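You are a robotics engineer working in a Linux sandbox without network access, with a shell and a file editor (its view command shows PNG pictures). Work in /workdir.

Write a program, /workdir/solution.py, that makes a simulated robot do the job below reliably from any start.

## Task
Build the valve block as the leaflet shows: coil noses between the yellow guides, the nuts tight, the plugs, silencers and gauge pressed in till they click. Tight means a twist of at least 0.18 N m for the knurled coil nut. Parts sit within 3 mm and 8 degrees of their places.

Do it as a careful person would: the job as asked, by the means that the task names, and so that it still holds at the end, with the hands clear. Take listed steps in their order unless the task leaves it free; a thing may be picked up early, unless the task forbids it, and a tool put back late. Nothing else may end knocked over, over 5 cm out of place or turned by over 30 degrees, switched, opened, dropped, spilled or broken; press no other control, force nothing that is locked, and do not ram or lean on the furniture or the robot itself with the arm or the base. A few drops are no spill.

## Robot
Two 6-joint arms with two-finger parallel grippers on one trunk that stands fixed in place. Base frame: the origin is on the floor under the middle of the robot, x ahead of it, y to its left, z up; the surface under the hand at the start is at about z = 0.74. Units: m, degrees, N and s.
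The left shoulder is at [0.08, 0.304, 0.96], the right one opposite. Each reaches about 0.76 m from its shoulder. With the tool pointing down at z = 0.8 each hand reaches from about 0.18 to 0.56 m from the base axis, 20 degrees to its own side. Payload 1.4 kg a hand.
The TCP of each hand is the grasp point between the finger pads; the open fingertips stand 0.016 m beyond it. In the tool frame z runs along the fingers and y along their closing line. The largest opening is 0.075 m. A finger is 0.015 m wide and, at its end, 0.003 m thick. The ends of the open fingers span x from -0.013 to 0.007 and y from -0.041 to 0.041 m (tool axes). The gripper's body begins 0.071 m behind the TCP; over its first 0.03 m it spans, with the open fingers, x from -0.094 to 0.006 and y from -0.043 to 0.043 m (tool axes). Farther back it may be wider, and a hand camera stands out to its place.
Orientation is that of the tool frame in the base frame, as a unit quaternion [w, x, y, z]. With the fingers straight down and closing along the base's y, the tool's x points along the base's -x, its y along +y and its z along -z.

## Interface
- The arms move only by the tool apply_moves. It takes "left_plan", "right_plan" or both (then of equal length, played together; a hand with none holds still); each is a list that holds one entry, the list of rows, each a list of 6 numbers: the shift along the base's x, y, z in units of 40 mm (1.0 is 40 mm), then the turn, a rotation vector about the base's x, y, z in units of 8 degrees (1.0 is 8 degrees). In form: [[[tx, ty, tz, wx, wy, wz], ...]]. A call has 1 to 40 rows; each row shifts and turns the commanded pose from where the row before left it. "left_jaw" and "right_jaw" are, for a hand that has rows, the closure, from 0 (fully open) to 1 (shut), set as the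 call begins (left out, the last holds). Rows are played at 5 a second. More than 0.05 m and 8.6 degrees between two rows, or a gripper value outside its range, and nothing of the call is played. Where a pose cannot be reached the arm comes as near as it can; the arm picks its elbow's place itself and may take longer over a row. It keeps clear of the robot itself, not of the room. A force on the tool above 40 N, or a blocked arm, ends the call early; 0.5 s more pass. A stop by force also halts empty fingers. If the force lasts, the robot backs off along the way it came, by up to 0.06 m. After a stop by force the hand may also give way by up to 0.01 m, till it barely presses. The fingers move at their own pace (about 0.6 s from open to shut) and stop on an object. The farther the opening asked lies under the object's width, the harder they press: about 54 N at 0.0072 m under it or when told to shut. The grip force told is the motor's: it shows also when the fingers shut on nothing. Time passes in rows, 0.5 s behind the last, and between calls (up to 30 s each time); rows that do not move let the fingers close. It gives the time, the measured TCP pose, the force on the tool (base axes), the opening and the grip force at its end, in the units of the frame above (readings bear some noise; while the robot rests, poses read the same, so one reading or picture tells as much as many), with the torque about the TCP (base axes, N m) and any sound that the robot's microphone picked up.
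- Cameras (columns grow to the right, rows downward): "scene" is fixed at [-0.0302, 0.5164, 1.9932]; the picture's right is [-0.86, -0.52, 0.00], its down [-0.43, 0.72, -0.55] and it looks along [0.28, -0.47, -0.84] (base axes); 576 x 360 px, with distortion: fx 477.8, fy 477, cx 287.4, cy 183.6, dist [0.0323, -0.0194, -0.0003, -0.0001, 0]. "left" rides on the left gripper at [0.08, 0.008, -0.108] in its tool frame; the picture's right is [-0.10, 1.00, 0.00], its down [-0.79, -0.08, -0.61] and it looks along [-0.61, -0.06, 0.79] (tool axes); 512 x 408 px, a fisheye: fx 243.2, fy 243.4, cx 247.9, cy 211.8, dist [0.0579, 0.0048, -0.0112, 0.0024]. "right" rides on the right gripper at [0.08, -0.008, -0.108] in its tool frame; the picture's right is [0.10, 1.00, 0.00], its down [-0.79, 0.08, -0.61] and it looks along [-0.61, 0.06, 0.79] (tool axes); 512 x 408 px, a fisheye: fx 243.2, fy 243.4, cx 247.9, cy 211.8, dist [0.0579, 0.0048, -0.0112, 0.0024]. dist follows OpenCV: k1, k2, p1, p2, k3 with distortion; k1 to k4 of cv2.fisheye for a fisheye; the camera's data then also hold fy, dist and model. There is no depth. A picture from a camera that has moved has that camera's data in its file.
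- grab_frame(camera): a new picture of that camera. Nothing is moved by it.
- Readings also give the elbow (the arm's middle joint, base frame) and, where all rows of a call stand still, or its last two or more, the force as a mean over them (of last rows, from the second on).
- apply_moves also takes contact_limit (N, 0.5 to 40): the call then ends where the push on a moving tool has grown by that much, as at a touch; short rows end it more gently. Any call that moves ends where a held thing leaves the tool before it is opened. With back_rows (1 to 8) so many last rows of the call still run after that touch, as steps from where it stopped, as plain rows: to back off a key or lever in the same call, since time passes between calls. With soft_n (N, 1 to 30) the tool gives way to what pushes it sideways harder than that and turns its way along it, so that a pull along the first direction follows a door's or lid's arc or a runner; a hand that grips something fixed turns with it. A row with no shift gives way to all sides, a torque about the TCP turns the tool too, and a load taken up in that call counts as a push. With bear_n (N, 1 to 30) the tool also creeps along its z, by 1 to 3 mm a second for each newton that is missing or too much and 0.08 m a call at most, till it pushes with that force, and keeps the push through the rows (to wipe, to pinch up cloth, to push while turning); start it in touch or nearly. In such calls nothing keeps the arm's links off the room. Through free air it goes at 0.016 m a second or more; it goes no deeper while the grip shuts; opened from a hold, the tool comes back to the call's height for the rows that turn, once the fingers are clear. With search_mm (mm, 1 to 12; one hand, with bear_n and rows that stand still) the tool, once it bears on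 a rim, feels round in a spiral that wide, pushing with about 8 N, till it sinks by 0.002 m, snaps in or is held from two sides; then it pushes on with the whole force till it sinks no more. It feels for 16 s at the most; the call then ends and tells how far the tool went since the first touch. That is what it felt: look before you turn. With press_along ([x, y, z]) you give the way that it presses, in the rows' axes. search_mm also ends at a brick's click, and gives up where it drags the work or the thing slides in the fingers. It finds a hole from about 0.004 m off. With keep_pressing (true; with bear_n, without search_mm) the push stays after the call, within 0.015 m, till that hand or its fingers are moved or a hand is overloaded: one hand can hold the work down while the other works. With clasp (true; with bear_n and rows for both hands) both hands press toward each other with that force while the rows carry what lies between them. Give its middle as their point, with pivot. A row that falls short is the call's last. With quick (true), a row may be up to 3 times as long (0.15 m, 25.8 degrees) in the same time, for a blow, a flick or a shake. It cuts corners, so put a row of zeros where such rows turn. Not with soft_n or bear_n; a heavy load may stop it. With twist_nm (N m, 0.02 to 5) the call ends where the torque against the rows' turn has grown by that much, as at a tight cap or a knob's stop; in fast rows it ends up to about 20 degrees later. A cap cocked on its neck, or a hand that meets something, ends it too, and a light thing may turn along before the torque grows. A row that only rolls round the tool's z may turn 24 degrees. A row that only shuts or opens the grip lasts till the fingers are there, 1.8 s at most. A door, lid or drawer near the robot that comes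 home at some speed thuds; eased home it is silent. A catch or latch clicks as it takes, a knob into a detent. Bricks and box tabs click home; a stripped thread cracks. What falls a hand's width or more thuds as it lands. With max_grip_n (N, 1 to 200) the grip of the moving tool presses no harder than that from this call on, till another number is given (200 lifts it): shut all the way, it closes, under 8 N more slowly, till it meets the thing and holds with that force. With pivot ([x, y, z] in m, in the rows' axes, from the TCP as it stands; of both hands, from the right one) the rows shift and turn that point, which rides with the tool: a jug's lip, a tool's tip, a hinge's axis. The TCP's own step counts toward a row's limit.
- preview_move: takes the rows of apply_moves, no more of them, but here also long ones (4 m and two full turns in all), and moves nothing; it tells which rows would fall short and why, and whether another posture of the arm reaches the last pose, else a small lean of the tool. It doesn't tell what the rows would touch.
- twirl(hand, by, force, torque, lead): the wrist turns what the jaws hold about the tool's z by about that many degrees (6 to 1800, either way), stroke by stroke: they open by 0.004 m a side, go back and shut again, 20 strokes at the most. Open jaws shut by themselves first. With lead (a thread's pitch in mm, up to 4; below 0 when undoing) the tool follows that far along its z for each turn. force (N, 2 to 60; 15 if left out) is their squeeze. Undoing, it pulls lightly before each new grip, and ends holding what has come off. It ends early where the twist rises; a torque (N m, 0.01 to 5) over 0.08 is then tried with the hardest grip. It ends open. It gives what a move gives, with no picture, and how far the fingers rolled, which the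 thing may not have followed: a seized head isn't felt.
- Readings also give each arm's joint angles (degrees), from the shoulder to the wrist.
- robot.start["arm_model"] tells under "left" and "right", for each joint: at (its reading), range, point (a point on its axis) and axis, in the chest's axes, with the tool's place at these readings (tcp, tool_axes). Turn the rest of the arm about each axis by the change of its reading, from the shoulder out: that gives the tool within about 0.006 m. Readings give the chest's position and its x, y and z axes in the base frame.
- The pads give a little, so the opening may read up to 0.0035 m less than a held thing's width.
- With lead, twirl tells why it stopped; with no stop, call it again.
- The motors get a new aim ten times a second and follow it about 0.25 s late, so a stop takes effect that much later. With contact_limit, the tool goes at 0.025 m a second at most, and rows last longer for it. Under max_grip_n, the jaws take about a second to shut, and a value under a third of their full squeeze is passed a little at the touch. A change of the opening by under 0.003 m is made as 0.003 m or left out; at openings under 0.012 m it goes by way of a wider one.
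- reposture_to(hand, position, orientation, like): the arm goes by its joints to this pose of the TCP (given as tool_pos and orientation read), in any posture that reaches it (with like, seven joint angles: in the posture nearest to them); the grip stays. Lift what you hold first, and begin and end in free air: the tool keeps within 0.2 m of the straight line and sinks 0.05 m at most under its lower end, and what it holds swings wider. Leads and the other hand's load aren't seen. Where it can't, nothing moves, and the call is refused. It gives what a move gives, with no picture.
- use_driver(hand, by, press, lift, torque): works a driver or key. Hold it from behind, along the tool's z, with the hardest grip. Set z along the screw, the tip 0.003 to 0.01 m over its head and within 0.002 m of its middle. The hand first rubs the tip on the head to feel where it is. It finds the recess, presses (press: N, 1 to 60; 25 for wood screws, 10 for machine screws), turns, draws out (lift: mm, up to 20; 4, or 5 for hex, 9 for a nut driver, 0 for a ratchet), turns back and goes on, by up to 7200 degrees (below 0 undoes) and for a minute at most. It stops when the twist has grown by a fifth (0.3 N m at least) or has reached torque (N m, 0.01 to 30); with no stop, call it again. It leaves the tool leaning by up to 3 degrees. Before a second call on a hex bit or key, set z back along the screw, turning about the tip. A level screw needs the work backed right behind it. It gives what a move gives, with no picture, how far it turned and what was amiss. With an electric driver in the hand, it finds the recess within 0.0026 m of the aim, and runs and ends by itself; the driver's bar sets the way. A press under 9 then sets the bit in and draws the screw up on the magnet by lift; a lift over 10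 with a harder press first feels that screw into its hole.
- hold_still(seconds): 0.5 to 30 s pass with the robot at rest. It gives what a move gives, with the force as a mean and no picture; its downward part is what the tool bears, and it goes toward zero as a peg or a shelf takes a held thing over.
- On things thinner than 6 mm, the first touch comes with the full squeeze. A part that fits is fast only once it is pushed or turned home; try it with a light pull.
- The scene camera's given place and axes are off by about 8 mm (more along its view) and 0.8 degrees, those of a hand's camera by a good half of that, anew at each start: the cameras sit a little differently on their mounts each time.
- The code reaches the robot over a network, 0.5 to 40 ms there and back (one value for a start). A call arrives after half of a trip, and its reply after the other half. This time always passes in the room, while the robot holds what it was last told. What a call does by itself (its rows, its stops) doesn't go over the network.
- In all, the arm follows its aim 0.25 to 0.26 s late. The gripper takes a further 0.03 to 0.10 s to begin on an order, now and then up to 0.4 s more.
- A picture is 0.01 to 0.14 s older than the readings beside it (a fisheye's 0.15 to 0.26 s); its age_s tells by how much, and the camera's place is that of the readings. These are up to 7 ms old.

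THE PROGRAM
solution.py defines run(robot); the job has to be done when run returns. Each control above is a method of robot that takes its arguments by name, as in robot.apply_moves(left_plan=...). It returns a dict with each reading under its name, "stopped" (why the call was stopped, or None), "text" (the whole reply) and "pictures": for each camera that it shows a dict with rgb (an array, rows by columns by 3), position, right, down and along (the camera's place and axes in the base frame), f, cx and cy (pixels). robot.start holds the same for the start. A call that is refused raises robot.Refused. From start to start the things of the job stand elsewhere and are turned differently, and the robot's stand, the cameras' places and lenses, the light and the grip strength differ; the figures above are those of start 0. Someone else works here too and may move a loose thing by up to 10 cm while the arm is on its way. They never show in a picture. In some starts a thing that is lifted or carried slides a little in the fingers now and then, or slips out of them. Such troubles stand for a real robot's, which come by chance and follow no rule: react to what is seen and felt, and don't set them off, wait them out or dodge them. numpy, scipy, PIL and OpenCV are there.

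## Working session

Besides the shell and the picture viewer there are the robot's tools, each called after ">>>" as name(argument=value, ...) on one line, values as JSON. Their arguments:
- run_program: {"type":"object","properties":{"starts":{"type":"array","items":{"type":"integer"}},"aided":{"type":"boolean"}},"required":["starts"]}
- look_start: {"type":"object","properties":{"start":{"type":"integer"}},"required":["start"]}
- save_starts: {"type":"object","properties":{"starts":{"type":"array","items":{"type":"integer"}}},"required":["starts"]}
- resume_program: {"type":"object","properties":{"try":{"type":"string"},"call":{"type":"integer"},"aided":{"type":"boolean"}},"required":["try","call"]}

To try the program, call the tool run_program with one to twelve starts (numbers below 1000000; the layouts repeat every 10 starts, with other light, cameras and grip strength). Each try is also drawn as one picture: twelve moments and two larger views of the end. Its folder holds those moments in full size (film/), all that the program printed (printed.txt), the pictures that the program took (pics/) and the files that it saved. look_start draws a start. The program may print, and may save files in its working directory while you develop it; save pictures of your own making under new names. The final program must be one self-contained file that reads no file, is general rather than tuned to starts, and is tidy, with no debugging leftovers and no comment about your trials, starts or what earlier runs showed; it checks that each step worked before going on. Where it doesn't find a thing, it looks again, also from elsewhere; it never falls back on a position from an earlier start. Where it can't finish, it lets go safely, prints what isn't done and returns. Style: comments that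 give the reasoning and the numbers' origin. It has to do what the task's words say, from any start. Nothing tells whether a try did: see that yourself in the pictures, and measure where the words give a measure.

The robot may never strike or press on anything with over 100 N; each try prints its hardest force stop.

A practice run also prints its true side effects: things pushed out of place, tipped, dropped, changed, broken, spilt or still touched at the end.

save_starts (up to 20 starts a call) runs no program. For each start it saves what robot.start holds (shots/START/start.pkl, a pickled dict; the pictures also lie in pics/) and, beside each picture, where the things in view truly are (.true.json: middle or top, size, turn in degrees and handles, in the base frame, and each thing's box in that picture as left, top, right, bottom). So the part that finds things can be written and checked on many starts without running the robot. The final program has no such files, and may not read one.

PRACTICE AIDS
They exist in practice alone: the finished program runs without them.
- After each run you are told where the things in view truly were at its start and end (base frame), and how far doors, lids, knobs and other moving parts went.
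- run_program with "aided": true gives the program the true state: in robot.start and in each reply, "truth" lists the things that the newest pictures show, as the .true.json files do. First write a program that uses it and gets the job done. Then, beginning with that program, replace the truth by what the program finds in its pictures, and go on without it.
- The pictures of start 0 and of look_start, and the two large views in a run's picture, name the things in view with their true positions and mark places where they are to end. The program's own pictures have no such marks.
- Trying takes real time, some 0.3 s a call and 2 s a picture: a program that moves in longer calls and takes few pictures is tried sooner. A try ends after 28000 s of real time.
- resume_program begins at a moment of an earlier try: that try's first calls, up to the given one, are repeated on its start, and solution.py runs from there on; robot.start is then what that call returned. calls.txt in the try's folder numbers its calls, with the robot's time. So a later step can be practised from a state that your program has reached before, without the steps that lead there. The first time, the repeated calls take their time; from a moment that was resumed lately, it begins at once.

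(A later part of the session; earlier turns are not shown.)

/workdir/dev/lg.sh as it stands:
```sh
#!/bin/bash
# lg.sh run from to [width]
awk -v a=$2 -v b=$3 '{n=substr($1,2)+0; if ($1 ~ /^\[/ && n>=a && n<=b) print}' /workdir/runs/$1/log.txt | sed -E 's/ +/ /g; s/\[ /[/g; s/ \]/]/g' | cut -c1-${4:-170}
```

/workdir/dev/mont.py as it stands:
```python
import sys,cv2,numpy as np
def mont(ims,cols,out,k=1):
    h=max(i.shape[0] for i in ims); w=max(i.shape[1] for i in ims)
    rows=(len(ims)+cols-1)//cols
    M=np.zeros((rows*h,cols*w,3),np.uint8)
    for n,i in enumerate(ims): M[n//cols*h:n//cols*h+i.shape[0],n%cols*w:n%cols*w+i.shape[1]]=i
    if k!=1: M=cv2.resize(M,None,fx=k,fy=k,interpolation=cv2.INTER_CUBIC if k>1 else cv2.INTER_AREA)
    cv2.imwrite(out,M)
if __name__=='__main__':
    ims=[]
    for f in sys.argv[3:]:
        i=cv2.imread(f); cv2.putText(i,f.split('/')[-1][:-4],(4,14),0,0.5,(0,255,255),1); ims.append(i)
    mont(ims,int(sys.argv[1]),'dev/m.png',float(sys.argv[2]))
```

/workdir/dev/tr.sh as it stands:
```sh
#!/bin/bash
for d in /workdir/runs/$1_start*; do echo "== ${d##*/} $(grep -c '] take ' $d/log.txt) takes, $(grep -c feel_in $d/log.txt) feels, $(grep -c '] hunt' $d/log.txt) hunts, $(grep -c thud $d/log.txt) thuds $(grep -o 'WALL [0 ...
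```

>>> run_program(starts=[60,61,62,63,64,65,66,67,68,69], aided=true)

```text
start 60: the program ran to its end; ended at 1425 s after 663 calls; force stops 0; side effects: none; picture: runs/028_start60/film.png
truly, at the start (base frame, m): valve manifold middle [0.448, -0.192, 0.791], turned 7.0 degrees; solenoid coil middle [0.538, 0.142, 0.765], turned -73.0 degrees; solenoid coil middle [0.555, 0.085, 0.765], turned -73.0 degrees; solenoid coil middle [0.572, 0.027, 0.765], turned -73.0 degrees; knurled coil nut middle [0.474, 0.123, 0.758], turned -73.0 degrees; knurled coil nut middle [0.492, 0.066, 0.758], turned -73.0 degrees; knurled coil nut middle [0.509, 0.023, 0.759], turned 107.0 degrees; indicator plug middle [0.455, -0.372, 0.764], turned -90.0 degrees; indicator plug middle [0.445, -0.417, 0.764], turned -118.0 degrees; indicator plug middle [0.443, -0.496, 0.764], turned 96.0 degrees; silencer middle [0.521, -0.372, 0.773], turned -90.0 degrees; silencer middle [0.522, -0.432, 0.773], turned -90.0 degrees; pressure gauge middle [0.522, -0.492, 0.771], turned -90.0 degrees; fittings holder middle [0.492, -0.432, 0.752], turned -90.0 degrees; solenoid holder middle [0.526, 0.076, 0.749], turned -73.0 degrees
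truly, at the end (base frame, m): valve manifold middle [0.448, -0.192, 0.791], turned 7.0 degrees; solenoid coil middle [0.502, -0.165, 0.817], turned 7.0 degrees; solenoid coil middle [0.445, -0.173, 0.817], turned 7.0 degrees; solenoid coil middle [0.387, -0.18, 0.817], turned 7.0 degrees; knurled coil nut middle [0.387, -0.174, 0.84], turned -42.0 degrees; knurled coil nut middle [0.502, -0.159, 0.84], turned -32.0 degrees; knurled coil nut middle [0.444, -0.166, 0.84], turned -98.0 degrees; indicator plug middle [0.395, -0.237, 0.795], turned -172.0 degrees; indicator plug middle [0.453, -0.23, 0.794], turned 8.0 degrees; indicator plug middle [0.511, -0.222, 0.795], turned -172.0 degrees; silencer middle [0.559, -0.134, 0.796], turned -41.0 degrees; silencer middle [0.564, -0.174, 0.796], turned -58.0 degrees; pressure gauge middle [0.328, -0.186, 0.794], turned -30.0 degrees; solenoid holder middle [0.526, 0.076, 0.749], turned -73.0 degrees; fittings holder middle [0.492, -0.432, 0.752], turned -90.0 degrees
home 12

start 61: the program ran to its end; ended at 1883 s after 937 calls; force stops 0; side effects: none; picture: runs/028_start61/film.png
truly, at the start (base frame, m): valve manifold middle [0.53, 0.104, 0.791], turned 99.0 degrees; solenoid coil middle [0.598, 0.462, 0.765], turned -70.0 degrees; solenoid coil middle [0.618, 0.406, 0.765], turned -70.0 degrees; solenoid coil middle [0.639, 0.349, 0.765], turned -70.0 degrees; knurled coil nut middle [0.541, 0.462, 0.758], turned -47.0 degrees; knurled coil nut middle [0.556, 0.383, 0.758], turned -70.0 degrees; knurled coil nut middle [0.577, 0.327, 0.758], turned -70.0 degrees; indicator plug middle [0.435, -0.125, 0.764], turned -74.0 degrees; indicator plug middle [0.452, -0.182, 0.764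], turned -74.0 degrees; indicator plug middle [0.469, -0.24, 0.764], turned -74.0 degrees; silencer middle [0.498, -0.106, 0.773], turned -74.0 degrees; silencer middle [0.515, -0.163, 0.773], turned -74.0 degrees; pressure gauge middle [0.532, -0.221, 0.771], turned -74.0 degrees; fittings holder middle [0.486, -0.172, 0.752], turned -74.0 degrees; solenoid holder middle [0.59, 0.396, 0.749], turned -70.0 degrees
truly, at the end (base frame, m): valve manifold middle [0.53, 0.104, 0.791], turned 99.0 degrees; solenoid coil middle [0.519, 0.043, 0.817], turned 100.0 degrees; solenoid coil middle [0.51, 0.101, 0.817], turned 98.0 degrees; solenoid coil middle [0.501, 0.158, 0.817], turned 98.0 degrees; knurled coil nut middle [0.513, 0.042, 0.84], turned -102.0 degrees; knurled coil nut middle [0.504, 0.1, 0.84], turned 30.0 degrees; knurled coil nut middle [0.496, 0.157, 0.84], turned -106.0 degrees; indicator plug middle [0.576, 0.052, 0.794], turned -82.0 degrees; indicator plug middle [0.567, 0.11, 0.794], turned -82.0 degrees; indicator plug middle [0.559, 0.167, 0.795], turned 99.0 degrees; silencer middle [0.509, 0.22, 0.796], turned -109.0 degrees; silencer middle [0.47, 0.214, 0.796], turned -58.0 degrees; pressure gauge middle [0.526, -0.016, 0.794], turned -127.0 degrees; fittings holder middle [0.486, -0.172, 0.752], turned -73.0 degrees
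home 12

start 62: the program ran to its end; ended at 1479 s after 687 calls; force stops 0; side effects: none; picture: runs/028_start62/film.png
truly, at the start (base frame, m): valve manifold middle [0.439, -0.182, 0.791], turned -2.0 degrees; solenoid coil middle [0.453, 0.282, 0.765], turned -66.0 degrees; solenoid coil middle [0.477, 0.227, 0.765], turned -66.0 degrees; solenoid coil middle [0.502, 0.172, 0.765], turned -66.0 degrees; knurled coil nut middle [0.393, 0.255, 0.758], turned -66.0 degrees; knurled coil nut middle [0.403, 0.189, 0.758], turned 56.0 degrees; knurled coil nut middle [0.425, 0.133, 0.758], turned 112.0 degrees; indicator plug middle [0.432, -0.316, 0.764], turned -80.0 degrees; indicator plug middle [0.442, -0.375, 0.764], turned -80.0 degrees; indicator plug middle [0.452, -0.434, 0.764], turned -80.0 degrees; silencer middle [0.497, -0.305, 0.773], turned -80.0 degrees; silencer middle [0.507, -0.364, 0.773], turned -80.0 degrees; pressure gauge middle [0.517, -0.423, 0.771], turned -80.0 degrees; solenoid holder middle [0.45, 0.215, 0.749], turned -66.0 degrees; fittings holder middle [0.477, -0.369, 0.752], turned -80.0 degrees
truly, at the end (base frame, m): valve manifold middle [0.439, -0.182, 0.791], turned -2.0 degrees; solenoid coil middle [0.439, -0.161, 0.817], turned -3.0 degrees; solenoid coil middle [0.381, -0.159, 0.817], turned -2.0 degrees; solenoid coil middle [0.497, -0.164, 0.817], turned -2.0 degrees; knurled coil nut middle [0.44, -0.156, 0.84], turned -60.0 degrees; knurled coil nut middle [0.498, -0.158, 0.84], turned 62.0 degrees; knurled coil nut middle [0.382, -0.153, 0.84], turned 129.0 degrees; indicator plug middle [0.495, -0.222, 0.794], turned -3.0 degrees; indicator plug middle [0.437, -0.22, 0.795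], turned -2.0 degrees; indicator plug middle [0.379, -0.217, 0.794], turned -2.0 degrees; silencer middle [0.558, -0.144, 0.796], turned 13.0 degrees; silencer middle [0.557, -0.183, 0.796], turned -148.0 degrees; pressure gauge middle [0.322, -0.155, 0.794], turned 53.0 degrees; solenoid holder middle [0.45, 0.215, 0.749], turned -66.0 degrees; fittings holder middle [0.477, -0.369, 0.752], turned -80.0 degrees
home 12

start 63: the program ran to its end; ended at 2221 s after 1092 calls; force stops 2, the hardest at 40 N; side effects: none; picture: runs/028_start63/film.png
truly, at the start (base frame, m): valve manifold middle [0.548, 0.109, 0.791], turned 94.0 degrees; solenoid coil middle [0.649, 0.446, 0.765], turned -103.0 degrees; solenoid coil middle [0.636, 0.388, 0.765], turned -103.0 degrees; solenoid coil middle [0.622, 0.329, 0.765], turned -103.0 degrees; knurled coil nut middle [0.564, 0.447, 0.758], turned -176.0 degrees; knurled coil nut middle [0.571, 0.403, 0.758], turned -103.0 degrees; knurled coil nut middle [0.558, 0.344, 0.758], turned -103.0 degrees; indicator plug middle [0.443, -0.126, 0.764], turned -77.0 degrees; indicator plug middle [0.441, -0.204, 0.764], turned 158.0 degrees; indicator plug middle [0.469, -0.243, 0.764], turned -77.0 degrees; silencer middle [0.507, -0.112, 0.773], turned -77.0 degrees; silencer middle [0.521, -0.17, 0.773], turned -77.0 degrees; pressure gauge middle [0.534, -0.229, 0.771], turned -77.0 degrees; fittings holder middle [0.491, -0.177, 0.752], turned -77.0 degrees; solenoid holder middle [0.606, 0.395, 0.749], turned -103.0 degrees
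truly, at the end (base frame, m): valve manifold middle [0.548, 0.109, 0.791], turned 94.0 degrees; solenoid coil middle [0.532, 0.049, 0.817], turned 96.0 degrees; solenoid coil middle [0.529, 0.108, 0.817], turned 91.0 degrees; solenoid coil middle [0.524, 0.165, 0.817], turned 93.0 degrees; knurled coil nut middle [0.519, 0.165, 0.84], turned -10.0 degrees; knurled coil nut middle [0.522, 0.107, 0.84], turned -157.0 degrees; knurled coil nut middle [0.526, 0.049, 0.84], turned -174.0 degrees; indicator plug middle [0.586, 0.111, 0.795], turned -86.0 degrees; indicator plug middle [0.59, 0.053, 0.794], turned 94.0 degrees; indicator plug middle [0.582, 0.169, 0.794], turned 94.0 degrees; silencer middle [0.538, 0.226, 0.796], turned 11.0 degrees; silencer middle [0.498, 0.224, 0.796], turned -31.0 degrees; pressure gauge middle [0.534, -0.01, 0.794], turned -35.0 degrees; fittings holder middle [0.491, -0.177, 0.752], turned -77.0 degrees; solenoid holder middle [0.606, 0.395, 0.749], turned -103.0 degrees
home 12

start 64: the program ran to its end; ended at 2127 s after 986 calls; force stops 0; side effects: none; picture: runs/028_start64/film.png
truly, at the start (base frame, m): valve manifold middle [0.546, -0.014, 0.791], turned -127.0 degrees; solenoid coil middle [0.544, 0.328, 0.765], turned -158.0 degrees; solenoid coil middle [0.523, 0.284, 0.765], turned -122.0 degrees; solenoid coil middle [0.491, 0.233, 0.765], turned -122.0 degrees; knurled coil nut middle [0.499, 0.369, 0.758], turned -122.0 degrees; knurled coil nut middle [0.448, 0.321, 0.758], turned 79.0 degrees; knurled coil nut middle [0.435, 0.268, 0.758], turned -122.0 degrees; indicator plug middle [0.561, -0.243, 0.764], turned -99.0 degrees; indicator plug middle [0.552, -0.302, 0.764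], turned -99.0 degrees; indicator plug middle [0.543, -0.361, 0.764], turned -99.0 degrees; silencer middle [0.627, -0.253, 0.773], turned -99.0 degrees; silencer middle [0.617, -0.313, 0.773], turned -99.0 degrees; pressure gauge middle [0.608, -0.372, 0.771], turned -99.0 degrees; solenoid holder middle [0.498, 0.299, 0.749], turned -122.0 degrees
truly, at the end (base frame, m): valve manifold middle [0.546, -0.014, 0.791], turned -127.0 degrees; solenoid coil middle [0.528, -0.072, 0.817], turned -125.0 degrees; solenoid coil middle [0.563, -0.026, 0.817], turned -125.0 degrees; solenoid coil middle [0.597, 0.02, 0.817], turned -129.0 degrees; knurled coil nut middle [0.602, 0.017, 0.84], turned -174.0 degrees; knurled coil nut middle [0.567, -0.03, 0.84], turned -20.0 degrees; knurled coil nut middle [0.532, -0.076, 0.84], turned 125.0 degrees; indicator plug middle [0.481, -0.038, 0.795], turned -127.0 degrees; indicator plug middle [0.551, 0.055, 0.795], turned -127.0 degrees; indicator plug middle [0.516, 0.008, 0.795], turned -127.0 degrees; silencer middle [0.478, -0.11, 0.796], turned -62.0 degrees; silencer middle [0.51, -0.134, 0.796], turned -4.0 degrees; pressure gauge middle [0.635, 0.067, 0.794], turned 109.0 degrees; solenoid holder middle [0.497, 0.3, 0.749], turned -122.0 degrees; fittings holder middle [0.588, -0.308, 0.752], turned -99.0 degrees
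home 12

start 65: the program ran to its end; ended at 2200 s after 1061 calls; force stops 0; side effects: none; picture: runs/028_start65/film.png
truly, at the start (base frame, m): valve manifold middle [0.557, 0.02, 0.791], turned -144.0 degrees; solenoid coil middle [0.531, 0.372, 0.765], turned -64.0 degrees; solenoid coil middle [0.557, 0.318, 0.765], turned -64.0 degrees; solenoid coil middle [0.583, 0.264, 0.765], turned -64.0 degrees; knurled coil nut middle [0.471, 0.344, 0.758], turned -64.0 degrees; knurled coil nut middle [0.497, 0.29, 0.758], turned -64.0 degrees; knurled coil nut middle [0.499, 0.243, 0.758], turned 47.0 degrees; indicator plug middle [0.443, -0.22, 0.764], turned -100.0 degrees; indicator plug middle [0.423, -0.259, 0.764], turned 97.0 degrees; indicator plug middle [0.421, -0.338, 0.764], turned -100.0 degrees; silencer middle [0.508, -0.232, 0.773], turned -100.0 degrees; silencer middle [0.497, -0.291, 0.773], turned -100.0 degrees; pressure gauge middle [0.486, -0.35, 0.771], turned -100.0 degrees; fittings holder middle [0.467, -0.285, 0.752], turned -100.0 degrees; solenoid holder middle [0.53, 0.305, 0.749], turned -64.0 degrees
truly, at the end (base frame, m): valve manifold middle [0.557, 0.02, 0.791], turned -144.0 degrees; solenoid coil middle [0.616, 0.038, 0.817], turned -141.0 degrees; solenoid coil middle [0.522, -0.031, 0.817], turned -145.0 degrees; solenoid coil middle [0.569, 0.004, 0.817], turned -144.0 degrees; knurled coil nut middle [0.573, -0.001, 0.84], turned -46.0 degrees; knurled coil nut middle [0.526, -0.035, 0.84], turned -32.0 degrees; knurled coil nut middle [0.619, 0.033, 0.84], turned -34.0 degrees; indicator plug middle [0.488, 0.016, 0.795], turned -144.0 degrees; indicator plug middle [0.581, 0.085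, 0.794], turned 36.0 degrees; indicator plug middle [0.534, 0.051, 0.795], turned -144.0 degrees; silencer middle [0.464, -0.052, 0.796], turned 109.0 degrees; silencer middle [0.488, -0.085, 0.796], turned -41.0 degrees; pressure gauge middle [0.665, 0.072, 0.794], turned 4.0 degrees; fittings holder middle [0.467, -0.285, 0.752], turned -100.0 degrees; solenoid holder middle [0.53, 0.305, 0.749], turned -64.0 degrees
home 12

start 66: the program ran to its end; ended at 1552 s after 685 calls; force stops 0; side effects: none; picture: runs/028_start66/film.png
truly, at the start (base frame, m): valve manifold middle [0.454, -0.18, 0.791], turned 157.0 degrees; solenoid coil middle [0.565, 0.172, 0.765], turned -59.0 degrees; solenoid coil middle [0.586, 0.11, 0.765], turned -116.0 degrees; solenoid coil middle [0.627, 0.069, 0.765], turned -59.0 degrees; knurled coil nut middle [0.514, 0.153, 0.759], turned -87.0 degrees; knurled coil nut middle [0.539, 0.087, 0.758], turned -59.0 degrees; knurled coil nut middle [0.57, 0.035, 0.758], turned -59.0 degrees; indicator plug middle [0.442, -0.346, 0.764], turned 161.0 degrees; indicator plug middle [0.425, -0.403, 0.764], turned -89.0 degrees; indicator plug middle [0.426, -0.463, 0.764], turned -89.0 degrees; silencer middle [0.489, -0.342, 0.773], turned -89.0 degrees; silencer middle [0.489, -0.386, 0.773], turned -47.0 degrees; pressure gauge middle [0.492, -0.462, 0.771], turned -89.0 degrees; fittings holder middle [0.461, -0.403, 0.752], turned -89.0 degrees; solenoid holder middle [0.57, 0.105, 0.749], turned -59.0 degrees
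truly, at the end (base frame, m): valve manifold middle [0.454, -0.18, 0.791], turned 157.0 degrees; solenoid coil middle [0.499, -0.221, 0.817], turned 157.0 degrees; solenoid coil middle [0.393, -0.176, 0.817], turned 158.0 degrees; solenoid coil middle [0.446, -0.198, 0.817], turned 157.0 degrees; knurled coil nut middle [0.391, -0.181, 0.84], turned 169.0 degrees; knurled coil nut middle [0.498, -0.226, 0.84], turned -57.0 degrees; knurled coil nut middle [0.444, -0.204, 0.84], turned -41.0 degrees; indicator plug middle [0.522, -0.167, 0.794], turned 157.0 degrees; indicator plug middle [0.415, -0.122, 0.795], turned -22.0 degrees; indicator plug middle [0.469, -0.145, 0.795], turned -22.0 degrees; silencer middle [0.344, -0.137, 0.796], turned 7.0 degrees; silencer middle [0.329, -0.174, 0.796], turned -10.0 degrees; pressure gauge middle [0.554, -0.246, 0.794], turned -2.0 degrees; fittings holder middle [0.46, -0.403, 0.752], turned -89.0 degrees; solenoid holder middle [0.569, 0.106, 0.749], turned -60.0 degrees
home 12

start 67: the program ran to its end; ended at 1988 s after 945 calls; force stops 1, the hardest at 42 N; side effects: none; picture: runs/028_start67/film.png
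truly, at the start (base frame, m): valve manifold middle [0.585, 0.125, 0.791], turned -167.0 degrees; solenoid coil middle [0.599, 0.459, 0.765], turned -114.0 degrees; solenoid coil middle [0.575, 0.404, 0.765], turned -114.0 degrees; solenoid coil middle [0.55, 0.35, 0.765], turned -114.0 degrees; knurled coil nut middle [0.523, 0.483, 0.758], turned -18.0 degrees; knurled coil nut middle [0.514, 0.431, 0.758], turned -114.0 degrees; knurled coil nut middle [0.49, 0.376, 0.758], turned -114.0 degrees; indicator plug middle [0.522, -0.077, 0.764], turned -118.0 degrees; indicator plug middle [0.493, -0.13, 0.764], turned -118.0 degrees; indicator plug middle [0.465, -0.183, 0.764], turned -118.0 degrees; silencer middle [0.58, -0.109, 0.773], turned -118.0 degrees; silencer middle [0.558, -0.177, 0.773], turned -102.0 degrees; pressure gauge middle [0.523, -0.214, 0.771], turned -118.0 degrees; solenoid holder middle [0.547, 0.417, 0.749], turned -114.0 degrees; fittings holder middle [0.525, -0.147, 0.752], turned -118.0 degrees
truly, at the end (base frame, m): valve manifold middle [0.585, 0.125, 0.791], turned -167.0 degrees; solenoid coil middle [0.532, 0.093, 0.817], turned -167.0 degrees; solenoid coil middle [0.59, 0.105, 0.817], turned -165.0 degrees; solenoid coil middle [0.645, 0.119, 0.817], turned -167.0 degrees; knurled coil nut middle [0.534, 0.087, 0.84], turned -80.0 degrees; knurled coil nut middle [0.591, 0.1, 0.84], turned 148.0 degrees; knurled coil nut middle [0.647, 0.113, 0.84], turned 147.0 degrees; indicator plug middle [0.576, 0.162, 0.795], turned -167.0 degrees; indicator plug middle [0.519, 0.149, 0.794], turned -167.0 degrees; indicator plug middle [0.632, 0.176, 0.795], turned -166.0 degrees; silencer middle [0.47, 0.096, 0.796], turned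 -86.0 degrees; silencer middle [0.479, 0.057, 0.796], turned -17.0 degrees; pressure gauge middle [0.705, 0.13, 0.794], turned -127.0 degrees; fittings holder middle [0.525, -0.147, 0.752], turned -118.0 degrees; solenoid holder middle [0.547, 0.417, 0.749], turned -114.0 degrees
home 12

start 68: the program ran to its end; ended at 1421 s after 652 calls; force stops 0; side effects: none; picture: runs/028_start68/film.png
truly, at the start (base frame, m): valve manifold middle [0.404, -0.239, 0.791], turned -179.0 degrees; solenoid coil middle [0.447, 0.153, 0.765], turned -53.0 degrees; solenoid coil middle [0.483, 0.105, 0.765], turned -53.0 degrees; solenoid coil middle [0.521, 0.036, 0.765], turned 81.0 degrees; knurled coil nut middle [0.394, 0.113, 0.758], turned -53.0 degrees; knurled coil nut middle [0.432, 0.052, 0.759], turned 114.0 degrees; knurled coil nut middle [0.467, 0.018, 0.758], turned -53.0 degrees; indicator plug middle [0.367, -0.372, 0.764], turned -79.0 degrees; indicator plug middle [0.356, -0.417, 0.764], turned 15.0 degrees; indicator plug middle [0.389, -0.49, 0.764], turned -79.0 degrees; silencer middle [0.432, -0.36, 0.773], turned -79.0 degrees; silencer middle [0.443, -0.419, 0.773], turned -79.0 degrees; pressure gauge middle [0.454, -0.478, 0.771], turned -79.0 degrees; fittings holder middle [0.413, -0.425, 0.752], turned -79.0 degrees; solenoid holder middle [0.459, 0.087, 0.749], turned -53.0 degrees
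truly, at the end (base frame, m): valve manifold middle [0.404, -0.239, 0.791], turned -179.0 degrees; solenoid coil middle [0.347, -0.26, 0.817], turned -179.0 degrees; solenoid coil middle [0.405, -0.259, 0.817], turned -179.0 degrees; solenoid coil middle [0.462, -0.258, 0.817], turned -178.0 degrees; knurled coil nut middle [0.347, -0.266, 0.84], turned -155.0 degrees; knurled coil nut middle [0.405, -0.265, 0.84], turned 50.0 degrees; knurled coil nut middle [0.463, -0.264, 0.84], turned -128.0 degrees; indicator plug middle [0.346, -0.202, 0.795], turned 1.0 degrees; indicator plug middle [0.403, -0.201, 0.794], turned 2.0 degrees; indicator plug middle [0.461, -0.2, 0.795], turned 1.0 degrees; silencer middle [0.286, -0.244, 0.796], turned 61.0 degrees; silencer middle [0.287, -0.284, 0.796], turned -20.0 degrees; pressure gauge middle [0.523, -0.259, 0.794], turned -104.0 degrees; fittings holder middle [0.414, -0.425, 0.752], turned -80.0 degrees; solenoid holder middle [0.459, 0.087, 0.749], turned -53.0 degrees
home 12

start 69: the program ran to its end; ended at 1629 s after 774 calls; force stops 0; side effects: none; picture: runs/028_start69/film.png
truly, at the start (base frame, m): valve manifold middle [0.5, -0.156, 0.791], turned 158.0 degrees; solenoid coil middle [0.572, 0.2, 0.765], turned -102.0 degrees; solenoid coil middle [0.559, 0.142, 0.765], turned -102.0 degrees; solenoid coil middle [0.546, 0.083, 0.765], turned -102.0 degrees; knurled coil nut middle [0.507, 0.214, 0.758], turned -102.0 degrees; knurled coil nut middle [0.494, 0.156, 0.758], turned -102.0 degrees; knurled coil nut middle [0.49, 0.112, 0.758], turned 72.0 degrees; indicator plug middle [0.574, -0.334, 0.764], turned -89.0 degrees; indicator plug middle [0.574, -0.394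, 0.764], turned -89.0 degrees; indicator plug middle [0.575, -0.454, 0.764], turned -89.0 degrees; silencer middle [0.64, -0.333, 0.773], turned -89.0 degrees; silencer middle [0.64, -0.393, 0.773], turned -89.0 degrees; pressure gauge middle [0.641, -0.453, 0.771], turned -89.0 degrees; solenoid holder middle [0.529, 0.148, 0.749], turned -102.0 degrees
truly, at the end (base frame, m): valve manifold middle [0.5, -0.156, 0.791], turned 158.0 degrees; solenoid coil middle [0.492, -0.175, 0.817], turned 158.0 degrees; solenoid coil middle [0.438, -0.154, 0.817], turned 158.0 degrees; solenoid coil middle [0.546, -0.197, 0.817], turned 159.0 degrees; knurled coil nut middle [0.49, -0.18, 0.84], turned 17.0 degrees; knurled coil nut middle [0.436, -0.159, 0.84], turned -165.0 degrees; knurled coil nut middle [0.544, -0.202, 0.84], turned 79.0 degrees; indicator plug middle [0.514, -0.121, 0.794], turned -22.0 degrees; indicator plug middle [0.46, -0.099, 0.794], turned -22.0 degrees; indicator plug middle [0.568, -0.142, 0.794], turned -22.0 degrees; silencer middle [0.389, -0.115, 0.796], turned -102.0 degrees; silencer middle [0.374, -0.152, 0.796], turned -60.0 degrees; pressure gauge middle [0.601, -0.22, 0.794], turned -71.0 degrees; solenoid holder middle [0.53, 0.147, 0.749], turned -102.0 degrees
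home 12
```

```bash
cd /workdir && dev/tr.sh 028 2>&1 | cut -c1-200
```

```text
== 028_start60 13 takes, 1 feels, 1 hunts, 0 thuds WALL 2245
[595 1305] the silencer is not where it was 
== 028_start61 17 takes, 0 feels, 1 hunts, 0 thuds WALL 2983
[274 500] the nut does not go in 
[447 921] the fingers missed the nut 
== 028_start62 12 takes, 2 feels, 0 hunts, 0 thuds WALL 2344
== 028_start63 24 takes, 6 feels, 1 hunts, 0 thuds WALL 3392
[496 1050] the fingers missed the nut 
[774 1662] stopped in row 5 (right hand): the force on the tool passed its limit at 40 N (the readings are fro
[777 1664] stopped in row 3 (right hand): the force on the tool passed its limit at 40 N (the readings are fro
[801 1705] the hand does not get down to the plug 
[845 1779] the plug needs another grip 
[869 1830] the plug is not where it was 
[915 1911] the silencer needs another grip 
[964 1988] the hand does not get down to the silencer 
   x3
[1044 2140] a holder has been moved 
== 028_start64 15 takes, 0 feels, 0 hunts, 0 thuds WALL 3353
[571 1314] a holder has been moved 
[891 1960] the hand does not get down to the silencer 
== 028_start65 13 takes, 2 feels, 0 hunts, 0 thuds WALL 3398
[402 789] stopped in row 16 (left hand): the held thing left the tool
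== 028_start66 14 takes, 0 feels, 0 hunts, 0 thuds WALL 2473
== 028_start67 12 takes, 2 feels, 0 hunts, 0 thuds WALL 3091
[733 1592] stopped in row 3 (left hand): the force on the tool passed its limit at 42 N (the readings are from
== 028_start68 13 takes, 1 feels, 0 hunts, 0 thuds WALL 2308
[237 507] a holder has been moved 
== 028_start69 17 takes, 0 feels, 0 hunts, 0 thuds WALL 2481
[717 1533] the hand does not get down to the silencer 
```

```bash
cd /workdir && dev/lg.sh 028_start63 750 810 200 | grep -v "stops so far\|head pan"
```

```text
[750 1624] look fi0.69/367 pl0.84/75 pl0.87/75 pl0.96/71 si0.87/75 ga0.84/112 ma0.51/432 seen 5 sh0.96 tool [463.3 -211.5 850.6] ERR [-2.2 0.2 0.1] tilt 0 
[751 1627] play r 9 tool [462.1 -214.1 810.8] F [0.1 0.3 0.3] w 32.4
[753 1628] look pl0.83/75 pl0.97/40 pl0.93/71 si0.81/80 ga0.86/112 ma0.58/358 fi0.65/372 seen 5 sh0.93 tool [461.5 -212. 810.5] ERR [-1.9 0.2 0.] tilt 0 
[754 1630] play r 7 tool [462. -212.7 783.1] F [0.1 -0.2 0.2] w 32.4
[756 1631] look pl0.57/75 pl0.76/17 pl0.83/71 si0.83/53 ga0.60/99 ma0.60/331 fi0.59/284 seen 5 sh0.83 tool [462.5 -212.3 783.] ERR [-1.4 -0.1 0.1] tilt 0 
[757 1633] play r 4 tool [462.4 -214.1 780.] F [0.3 1.1 0.5] w 32.4
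[758 1634] play r 1 tool [462.3 -212.6 780.1] F [-0.3 0. -0.2] w 21.1
[759 1636] play r 8 tool [460.1 -211.9 802.6] F [-4.7 0.1 -1.5] w 21.1
[759 1636] insert right [583. 63. 781.]
[759 1636] carry_to right [583. 63. 781.] 22.3 0
[760 1643] play r 29 foot [-1.1 3.2 15.3] lean [0.5 -1.2] yaw -0.1 F [2.9 2.6 0.] w 21.1
[762 1644] look ma0.12/444 seen 0 sh0.00 foot [-4.9 8. 12.2] lean [0.7 -1.4] yaw -0.0 ERR [0.6 1.4 0.2] tilt 2 TRUE [-5.4 6.3 12.] yaw 0 grip [17.2 0. 24.7]
[763 1646] play r 6 foot [0.2 -0.8 14.7] lean [-0.1 0.1] yaw -0.2 F [-5.4 -4.3 0.] w 21.1
[765 1647] look ma0.65/421 seen 0 sh0.00 foot [-0.4 0. 15.6] lean [-0.2 0.1] yaw -0.3 ERR [0.4 1. 0.6] tilt 1 TRUE [-0.9 -1. 15.] yaw 0 grip [17.2 0. 24.7]
[766 1649] play r 4 foot [0.5 -0.4 14.] lean [-0.1 0.1] yaw -0.2 F [-2.8 -1.9 -0.4] w 21.1
[767 1650] play r 4 foot [0.7 -1. 14.4] lean [-0.2 0.2] yaw 0.1 F [-3.6 -2.3 -0.2] w 21.1
[768 1652] play r 4 foot [0.7 -1.1 14.6] lean [-0.2 0.2] yaw 0.1 F [-4.9 -3.7 -0.2] w 21.1
[769 1653] play r 4 foot [0.4 -0.8 10.9] lean [-0. 0.2] yaw 0.0 F [3.6 2. 0.1] w 21.1
[770 1654] play r 4 foot [0.4 -0.8 10.9] lean [-0. 0.2] yaw 0.0 F [3.1 3.2 0.2] w 21.1
[770 1654] press [581. 63. 816.] 20
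[771 1659] TEXT apply_moves heard: snap
[771 1659] play r 16 foot [0.6 1. -0.7] lean [0.4 -0.7] yaw -0.1 F [-6.7 -7. 0.5] w 21.1
[771 1659] let_go right placed
[772 1660] play r 1 foot [2.2 -1.7 5.5] lean [0.2 -0.3] yaw -0.3 F [-7.3 -5.3 0.3] w 33.1
[774 1662] TROUBLE stopped in row 5 (right hand): the force on the tool passed its limit at 40 N (the readings are from after the stop); the commanded pose is now the measured one 
[774 1662] recover
[775 1663] play r 1 tool [580.5 66.2 813.2] F [-6.6 -4.7 0.5] w 44.1
[777 1664] TROUBLE stopped in row 3 (right hand): the force on the tool passed its limit at 40 N (the readings are from after the stop); the commanded pose is now the measured one 
[777 1664] recover
[778 1665] play r 1 tool [577.7 62.4 807.9] F [2.5 2.5 1.2] w 55.0
[779 1667] play r 6 tool [570.9 56.2 824.6] F [-9.5 -6.8 -2.2] w 55.0
[779 1667] fit_part plug [583. 63. 781.]
[781 1668] look fi0.54/13 ma0.09/505 seen 0 sh-1.00 tool [564.6 51.1 822.] ERR [3. -1.8 6.5] tilt 0 TRUE [-0.8 0. -1.] yaw 1 
[781 1668] look_at 200 50
[781 1668] park right
[782 1676] play r 35 tool [311.5 -399.5 989.8] F [0.9 0.5 0.3] w 55.0
[783 1683] play l 30 tool [556.2 44. 871.4] F [-6.7 4.4 -0.7] w 74.9
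[786 1685] look fi0.55/20 ma0.70/809 seen 0 sh0.00 tool [556.4 43.1 871.4] ERR [0.8 -0. 1.] tilt 0 TRUE [-0.8 0. -1.] yaw 1 
[786 1685] MEASURE plug -0.1 sh 0.72 ERR [0.7 -0. 0.9] tilt 0 TRUE [-0.8 0. -1.] yaw 1
[786 1685] fit_part plug [573. 121. 781.]
[786 1685] fetch plug [573. 121. 781.]
[786 1685] take left plug w21 tilt40 [457. -133. 750.]
[787 1688] play l 12 tool [452.5 -135. 848.4] F [0.4 -0.5 0.1] w 32.4
[789 1690] look fi0.75/437 pl0.88/75 pl1.00/62 si0.88/78 si0.83/71 ma0.65/762 seen 4 sh1.00 tool [452.7 -135.3 847.4] ERR [-0.7 -0.5 0.1] tilt 0 
[790 1692] play l 8 tool [452.9 -132.1 805.6] F [-5.1 8.3 -0.7] w 32.4
[793 1694] look pl0.89/75 pl0.92/62 si0.86/79 si0.88/66 ma0.66/731 fi0.75/424 seen 4 sh0.92 tool [453.5 -132.4 806.1] ERR [-0.3 -0.6 0.1] tilt 0 
[794 1696] play l 6 tool [452.8 -132.1 778.5] F [0.6 -1.2 0.4] w 32.4
[796 1697] look pl0.86/72 pl0.78/60 si0.78/69 si1.00/28 ma0.66/691 fi0.70/395 seen 4 sh0.78 tool [453.5 -131.4 778.6] ERR [-0.3 -0.7 0.2] tilt 0 
[797 1699] play l 4 tool [453. -132. 777.5] F [0.1 0.2 -0.8] w 32.4
[798 1701] play l 4 tool [453.3 -134.5 780.] F [0.2 0.4 -0.7] w 32.4
[799 1702] play l 4 tool [454.3 -135.9 783.3] F [-0.8 1.3 -0.9] w 32.4
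[800 1703] play l 4 tool [454.7 -135.2 782.7] F [0.9 -1.1 -1.1] w 32.4
[801 1705] play l 4 tool [454.5 -135.4 782.6] F [0.8 -0.3 -0.3] w 32.4
[801 1705] TROUBLE the hand does not get down to the plug 
[801 1705] recover
[802 1705] play l 1 tool [457.5 -135.2 784.1] F [-7.1 9.7 -0.4] w 43.7
[803 1707] play l 6 tool [457.3 -136.8 809.] F [7. -11.5 -1.6] w 43.7
[803 1707] fit_part plug [573. 121. 781.]
[803 1707] fetch plug [573. 121. 781.]
[803 1707] take left plug w15.4 tilt45 [457. -131. 750.]
[804 1711] play l 15 tool [450.7 -117.5 844.3] F [-3.3 2.7 -0.6] w 26.5
[807 1713] look fi0.77/367 pl0.88/60 si0.72/71 ma0.71/14 seen 2 sh0.88 tool [451.4 -117.4 844.] ERR [0. -4.4 0.1] tilt 0 
[808 1716] play l 8 tool [458.2 -123.5 808.] F [-1.3 1.1 0.2] w 26.5
[810 1717] look pl0.90/60 si0.74/73 ma0.39/28 fi0.71/319 seen 2 sh0.90 tool [458.3 -123.6 808.7] ERR [-0.6 -4. 0.] tilt 0 
```

```bash
cd /workdir && dev/lg.sh 028_start67 715 745 200 | grep -v "stops so far\|head pan"; echo; dev/lg.sh 028_start65 385 420 200 | grep -v "stops so far\|head pan"
```

```text
[715 1559] play l 4 tool [544.2 74.4 859.] F [-0.4 0.1 -0.9] w 36.9
[716 1560] play l 4 tool [544.7 74.6 860.8] F [-3.7 2.4 -0.8] w 36.9
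[717 1562] play l 4 tool [544.6 74.7 859.9] F [1.2 -0.6 0.8] w 36.9
[718 1563] play l 4 tool [544.6 75.1 860.3] F [-2.9 2.4 -0.4] w 36.9
[719 1564] play l 1 tool [539.8 75. 859.8] F [-12.1 6.8 -0.2] w 24.9
[720 1565] play l 2 tool [540.4 74.2 860.6] F [-4.3 4. 0.1] w 24.9
[721 1573] play l 21 tool [544.1 87.1 860.1] F [-0.9 0.1 0.1] w 24.9
[722 1574] play l 1 tool [543.4 84.5 860.8] F [1.3 0.4 -0.5] w 36.9
[723 1581] play l 23 tool [541.5 71.2 857.5] F [-3.6 2.6 0.] w 36.9
[723 1581] TURN 160 25 0.15 None
[725 1582] look fi1.00/13 ma0.73/924 seen 0 sh-1.00 tool [541.5 71.1 857.3] ERR [-0.2 0.6 6.5] tilt 0 TRUE [0.2 -0.6 0.5] yaw -92 
[726 1584] play l 4 tool [542.8 73.6 855.8] F [-1.1 1.7 -1.3] w 36.9
[727 1585] play l 4 tool [543.5 74.2 855.2] F [2.7 -1.9 0.5] w 36.9
[728 1586] play l 4 tool [543.7 75. 855.3] F [-0.4 0.8 -0.2] w 36.9
[729 1588] play l 4 tool [544.1 75.8 855.3] F [-0.8 -0.7 -0.9] w 36.9
[730 1589] play l 4 tool [545.7 75.3 860.6] F [0.5 -0.3 0.] w 36.9
[731 1590] play l 1 tool [541.1 75.2 859.2] F [6. -1.6 0.2] w 24.6
[733 1592] TROUBLE stopped in row 3 (left hand): the force on the tool passed its limit at 42 N (the readings are from after the stop); the commanded pose is now the measured one 
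[733 1592] recover
[734 1594] play l 1 tool [540.8 76.8 854.4] F [8.4 -5.8 -0.3] w 35.4
[735 1595] play l 6 tool [536.5 80.3 877.9] F [-1.6 0.9 -0.6] w 35.4
[735 1595] fit_part nut [543. 81. 833.]
[737 1596] look fi1.00/17 ma0.69/1053 seen 0 sh-1.00 tool [535.6 79.3 877.3] ERR [-0.2 0.6 7.5] tilt 0 TRUE [0.2 -0.6 -0.5] yaw -101 
[737 1596] MEASURE nut -0.0 sh 0.63 ERR [-0.2 0.6 0.5] tilt 0 TRUE [0.2 -0.6 -0.5] yaw -101
[737 1596] tighten nut [543. 81. 833.]
[737 1596] strokes nut [543. 81. 833.]
[738 1599] play l 7 tool [538.6 76.9 879.3] F [3.8 -2.6 0.5] w 35.4
[740 1600] look ma0.66/765 seen 0 sh-1.00 tool [538.9 77.4 879.8] ERR [-0.2 0.6 0.5] tilt 0 TRUE [0.2 -0.6 -0.5] yaw -101 
[741 1603] play l 6 tool [538.9 76.8 850.5] F [3.5 -1.5 0.] w 35.4
[742 1604] play l 4 tool [539. 76.1 852.4] F [-1.4 0.7 -0.5] w 35.4
[743 1606] play l 1 tool [539.6 76.9 850.6] F [2.6 -2. -0.9] w 24.9
[744 1606] play l 2 tool [539.9 77.6 850.6] F [2.9 -2.6 0.6] w 24.9

[385 756] play l 4 tool [613.1 39.1 854.8] F [-1.6 1.2 0.1] w 36.3
[386 757] play l 4 tool [613.6 39.1 856.1] F [-1.7 2.5 -0.8] w 36.3
[387 758] play l 4 tool [613.6 39.1 856.1] F [-2.9 1.6 -0.7] w 36.3
[388 760] play l 4 tool [613.7 38.9 856.5] F [-2. 1.9 -1.4] w 36.3
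[389 761] play l 1 tool [614.4 46.8 851.7] F [-13.5 8.2 0.2] w 24.6
[390 762] play l 2 tool [614.7 47.3 852.2] F [-3.9 0.7 0.8] w 24.6
[391 766] play l 11 tool [613.7 45.5 851.4] F [-3. 1.1 2.5] w 24.6
[392 767] play l 1 tool [616.5 47.6 846.2] F [2.5 -1.4 -0.3] w 36.7
[393 772] play l 13 tool [613.9 44.7 852.4] F [-2.9 2.6 0.] w 36.7
[393 772] TURN 80 25 0.15 None
[394 773] play l 4 tool [614.1 40.3 852.] F [1.8 -0.2 -0.1] w 36.7
[395 774] play l 4 tool [614.1 39.1 853.6] F [-1.8 2. -0.3] w 36.7
[396 776] play l 4 tool [614.1 39.1 853.6] F [-2.3 2.1 -0.7] w 36.7
[397 777] play l 4 tool [614.2 38.9 853.6] F [-0.6 -0.4 0.1] w 36.7
[398 778] play l 4 tool [614.2 38.9 853.6] F [-0.2 -0.1 0.3] w 36.7
[399 780] play l 1 tool [616.1 46.1 852.4] F [-10.5 5.4 1.8] w 25.0
[400 781] play l 2 tool [617.1 48. 852.6] F [-5. 1.4 1.1] w 25.0
[401 788] TEXT apply_moves stopped in row 16 (left hand): the held thing left the tool; the commanded pose is now the measured one
[402 789] TROUBLE stopped in row 16 (left hand): the held thing left the tool; the commanded pose is now the measured one 
[402 789] recover
[403 790] play l 1 tool [624.6 32.4 859.2] F [0. 0.4 0.2] w 10.9
[404 792] play l 6 tool [624.7 32.4 889.4] F [1. -0.1 0.2] w 10.9
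[404 792] fit_part nut [612. 44. 833.]
[406 793] look ma0.69/665 seen 0 sh-1.00 tool [624.1 31.2 888.9] ERR [0.3 1.1 7.7] tilt 0 TRUE [-0.4 -1.1 -0.5] yaw 118 
[406 793] MEASURE nut -0.1 sh 0.55 ERR [0.4 1.1 0.4] tilt 0 TRUE [-0.4 -1.1 -0.5] yaw 118
[406 793] tighten nut [612. 44. 833.]
[406 793] strokes nut [612. 44. 833.]
[407 797] play l 13 tool [606. 43.5 878.7] F [0.7 -0.5 -0.2] w 37.1
[409 798] look ma0.71/426 seen 0 sh-1.00 tool [606.6 44.7 878.8] ERR [0.4 1.1 0.4] tilt 0 TRUE [-0.4 -1.1 -0.5] yaw 118 
[410 800] play l 6 tool [606. 43.6 850.3] F [6.3 -3.7 -0.2] w 37.1
[411 801] play l 4 tool [606.2 42.4 854.5] F [-1. 1.5 -0.1] w 37.1
[412 802] play l 4 tool [606.7 42.1 853.1] F [2. -1.2 0.2] w 37.1
[413 803] play l 1 tool [606.7 43.3 853.7] F [8.4 -5.9 0.3] w 25.0
[414 804] play l 2 tool [606.5 43.3 853.3] F [1.7 -0.4 0.7] w 24.6
[415 805] TEXT apply_moves stopped in row 3 (left hand): the torque grew by the amount asked; the commanded pose is now the measured one
[416 806] play l 11 tool [606.8 44.1 853.2] F [-0.2 0.1 0.6] w 24.6
[417 807] play l 1 tool [607. 43.8 853.4] F [-1.1 0.1 -0.4] w 36.7
[418 808] play l 4 tool [606.7 42.6 854.9] F [0.5 -0.7 0.1] w 36.7
[418 808] TURN 80 25 0.15 1.4
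[419 810] play l 4 tool [605.9 43.1 853.6] F [1.3 -0.9 0.7] w 36.7
[420 811] play l 1 tool [606.3 43.5 853.7] F [3.6 -1.2 0.6] w 24.2
```

```bash
cd /workdir && grep -n "tighten\|strokes" runs/028_start65/log.txt | head; dev/lg.sh 028_start65 190 260 170 | grep -v "stops so far\|head pan"; cat dev/lib.py | head -60
```

```text
155:[140 254] tighten nut [612.  44. 833.]
156:[140 254] strokes nut [612.  44. 833.]
441:[406 793] tighten nut [612.  44. 833.]
442:[406 793] strokes nut [612.  44. 833.]
506:[463 878] tighten nut [568.   7. 833.]
507:[463 878] strokes nut [568.   7. 833.]
767:[697 1429] tighten nut [523. -30. 833.]
768:[697 1429] strokes nut [523. -30. 833.]
[190 360] play l 11 tool [611.7 47.8 858.1] F [-3.2 0.5 0.6] w 25.0
[191 361] play l 1 tool [613.3 47.5 859.1] F [-2.1 0.9 0.3] w 37.1
[192 366] play l 13 tool [609.8 43.8 854.9] F [0.2 -0.1 -0.1] w 37.1
[192 366] TURN 80 25 0.15 None
[194 367] look ma0.68/431 seen 0 sh-1.00 tool [609.9 44.5 854.8] ERR [0.3 1.1 1.7] tilt 0 TRUE [-0.4 -1.1 5.5] yaw -44 
[195 368] play l 4 tool [607.1 42.9 852.8] F [-1.9 1.1 0.4] w 37.1
[196 369] play l 1 tool [608.6 43.5 851.2] F [-12.3 8.4 0.] w 25.0
[197 370] play l 2 tool [609.6 45.2 851.6] F [-3.4 1.7 0.1] w 25.0
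[198 375] play l 11 tool [611.4 48.8 852.] F [-2. 0.9 0.] w 25.0
[199 377] play l 1 tool [613.3 49.2 851.8] F [-2.9 0.4 -0.2] w 36.7
[200 382] play l 13 tool [609.7 43.7 854.4] F [-3.3 2.4 -0.2] w 36.7
[200 382] TURN 80 25 0.15 None
[201 383] play l 4 tool [608.1 43.5 853.2] F [-2.6 2.2 -0.3] w 36.7
[202 384] play l 4 tool [608.3 41.2 856.3] F [-2.1 0.2 0.3] w 36.7
[203 386] play l 4 tool [609.9 40.3 858.1] F [-0.1 0.8 0.6] w 36.7
[204 387] play l 4 tool [609.9 40.3 858.1] F [0.1 -0.6 -0.7] w 36.7
[205 388] play l 4 tool [609.9 40.2 858.] F [0.1 0.6 0.1] w 36.7
[206 389] play l 1 tool [610.9 43.6 858.1] F [-12. 8.5 1.3] w 24.6
[207 390] play l 2 tool [611.9 45.8 859.] F [3.9 -2.9 1.6] w 24.6
[208 395] play l 11 tool [612.7 47.3 858.6] F [-5.2 0.6 -0.8] w 24.6
[209 397] play l 1 tool [614.9 47.7 857.7] F [-1.5 0.7 0.7] w 36.7
[210 401] play l 13 tool [610. 43.7 853.9] F [-2.3 1.8 0.1] w 36.7
[210 401] TURN 80 25 0.15 None
[211 403] play l 4 tool [610. 42.8 853.7] F [-1.2 1.3 -1.3] w 36.7
[212 404] play l 4 tool [610. 40.1 854.5] F [1.7 -1. -0.9] w 36.7
[213 405] play l 4 tool [610. 40.1 854.5] F [2.2 -1.7 -0.3] w 36.7
[214 407] play l 4 tool [610. 40.1 854.5] F [2.1 -1.7 -0.1] w 36.7
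[215 408] play l 4 tool [609.5 40.4 852.4] F [0.9 -0.4 -1.] w 36.7
[216 409] play l 1 tool [610.3 44.2 852.6] F [-3.5 1.7 0.2] w 25.4
[217 410] play l 2 tool [611. 45.5 852.6] F [-3.3 2.1 -0.7] w 25.4
[218 416] play l 11 tool [612.4 48.6 853.5] F [11.2 -2.9 1.5] w 25.4
[219 417] play l 1 tool [614. 49.1 851.2] F [4. -0.4 -0.6] w 36.3
[220 422] play l 13 tool [609.2 43.3 853.7] F [-2.8 3.4 -0.5] w 36.3
[220 422] TURN 80 25 0.15 None
[222 422] look ma0.67/436 seen 0 sh-1.00 tool [609.5 42.9 853.9] ERR [0.3 1.1 2.7] tilt 0 TRUE [-0.4 -1.1 4.5] yaw 77 
[223 424] play l 4 tool [609.8 41.9 855.7] F [-2.4 2.4 -0.2] w 36.3
[224 426] play l 4 tool [609.7 40.4 857.2] F [-3.6 2.2 0.] w 36.3
[225 427] play l 4 tool [611. 39.7 859.3] F [6.8 -5.3 0.9] w 36.3
[226 428] play l 4 tool [611.3 40. 859.6] F [-2.6 1.7 0.3] w 36.3
[227 430] play l 4 tool [611.3 40. 859.6] F [-2.1 2.3 -0.1] w 36.3
[228 431] play l 1 tool [611.8 44.2 858.9] F [-4.1 1.8 0.3] w 24.6
[229 432] play l 2 tool [612.6 45.6 859.] F [-1.1 0.7 1.2] w 24.6
[230 438] play l 11 tool [613.3 46.1 859.1] F [-2.2 0.3 0.3] w 24.6
[231 439] play l 1 tool [615.7 47.3 855.5] F [10.2 -3. -0.8] w 36.3
[232 444] play l 13 tool [609.6 43.8 853.6] F [-2.3 2.2 0.2] w 36.3
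[232 444] TURN 80 25 0.15 None
[233 445] play l 4 tool [610.6 41.5 855.9] F [0.9 -0.5 0.1] w 36.3
[234 446] play l 4 tool [611.1 40.2 856.4] F [-1.4 0.8 0.6] w 36.3
[235 448] play l 4 tool [612.1 39.9 858.] F [-5.4 3.9 0.3] w 36.3
[236 449] play l 4 tool [612. 39.6 858.5] F [2. -0.7 0.4] w 36.3
[237 450] play l 4 tool [612. 39.5 858.4] F [1.6 -0.6 1.3] w 36.3
[238 452] play l 1 tool [613.9 44.1 857.9] F [-14.2 8.7 0.3] w 25.0
[239 453] play l 2 tool [614.6 45.5 858.8] F [-1.8 0.7 0.9] w 25.0
[240 459] play l 11 tool [614.1 44.4 858.7] F [-2.1 0.7 0.9] w 25.0
[241 460] play l 1 tool [616.8 44.3 857.7] F [-4.8 0.8 0.3] w 36.7
[242 464] play l 13 tool [610.2 43.3 854.8] F [3.9 -1. 1.6] w 36.7
[242 464] TURN 80 25 0.15 None
[243 466] play l 4 tool [610.8 41.4 853.7] F [1.6 0.1 -0.3] w 36.7
[244 467] play l 4 tool [610.8 40.3 854.7] F [0.6 -0.2 0.2] w 36.7
[245 468] play l 4 tool [610.7 40.3 854.7] F [0.2 0.5 0.] w 36.7
[246 470] play l 4 tool [610.7 40.5 853.] F [3.3 -1.5 -0.3] w 36.7
[247 471] play l 4 tool [609.2 40.3 854.1] F [0.8 -0.2 -0.1] w 36.7
[248 472] play l 1 tool [610.1 42.8 855.4] F [10.3 -6.7 1.9] w 25.0
[249 473] play l 2 tool [610.5 44.5 854.7] F [-4.3 2.9 -1.] w 25.0
[250 480] play l 11 tool [611.9 48.4 854.6] F [-2.5 0.7 0.7] w 25.0
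[251 481] play l 1 tool [615.1 48.5 855.2] F [-3.1 0.3 -0.4] w 37.1
[252 486] play l 13 tool [609.9 44.5 853.9] F [-3. 1.7 0.5] w 37.1
[252 486] TURN 80 25 0.15 None
[254 486] look ma0.66/436 seen 0 sh-1.00 tool [609.8 44.6 853.9] ERR [0.3 1.1 3.7] tilt 0 TRUE [-0.4 -1.1 3.5] yaw -157 
[255 488] play l 4 tool [609.2 41.8 856.] F [-1.7 2. -0.6] w 37.1
[256 490] play l 4 tool [609.9 40.4 857.6] F [0.7 -0.1 1.] w 37.1
[257 491] play l 4 tool [610.2 40.3 857.] F [2. -0.9 0.4] w 37.1
[258 492] play l 4 tool [610.3 40.4 856.9] F [0.2 -0.5 -0.8] w 37.1
[259 494] play l 4 tool [610.3 40.4 856.9] F [0.3 0.1 0.3] w 37.1
[260 495] play l 1 tool [611.9 44.1 857.3] F [0.8 -0.6 2.4] w 24.6
import sys,glob,pickle,time,os
sys.path.insert(0,'/workdir/dev')
for f in sorted(glob.glob('/workdir/src/*.py')): exec(compile(open(f).read(),f,'exec'))
from mont import mont
np.set_printoptions(precision=2,suppress=True,linewidth=200)
def draw(view,bodies,scene=None,k=2,crop=None):
    im=cv2.resize(np.clip(view.rgb,0,255).astype(np.uint8)[:,:,::-1],None,fx=k,fy=k,interpolation=cv2.INTER_CUBIC).copy()
    for b in bodies:
        l,a,st,_=visible_edges(view,b,scene or bodies)
        for p,s in zip(view.project(carry(b.pose,l)),st):
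            q=(p+.5)*k-.5; cv2.circle(im,(int(q[0]*16),int(q[1]*16)),12,(0,0,255) if norm(s)>0 else (0,255,0),-1,cv2.LINE_AA,4)
    if crop: im=im[crop[1]*k:crop[3]*k,crop[0]*k:crop[2]*k]
    return im
def snaps(run): return [e for e in pickle.load(open(f'/workdir/runs/{run}/out.pkl','rb')) if e['kind']=='snap']
def read(r,side):
    q=r[side+'_orientation']; return pose(1000*np.array(r[side+'_tool_pos']),Rotation.from_quat([*q[1:],q[0]]).as_matrix())
SH=dict(left=np.array([60,300,960.]),right=np.array([60,-300,960.]))
D6=np.array([1,1,1,1/DEG,1/DEG,1/DEG])
NM={'fittings holder':'fittings holder','solenoid holder':'solenoid holder','indicator plug':'plug','silencer':'silencer','pressure gauge':'gauge','solenoid coil':'coil','knurled coil nut':'nut','valve manifold':'manifold'}
def truth_bodies(things):
    out=[];seen=set()
    for t in things:
        k=(t['name'],tuple(t['centre']))
        if k in seen or t['name'] not in NM: continue
        seen.add(k); n=NM[t['name']]; p=upright(t['centre'][0]*1e3,t['centre'][1]*1e3,740 if 'holder' in n or n=='manifold' else 750,t['yaw']*DEG)
        if n=='coil': p=p@pose((0,6,0))
        out.append(Body(n,SHAPES[n],p))
    return out
```

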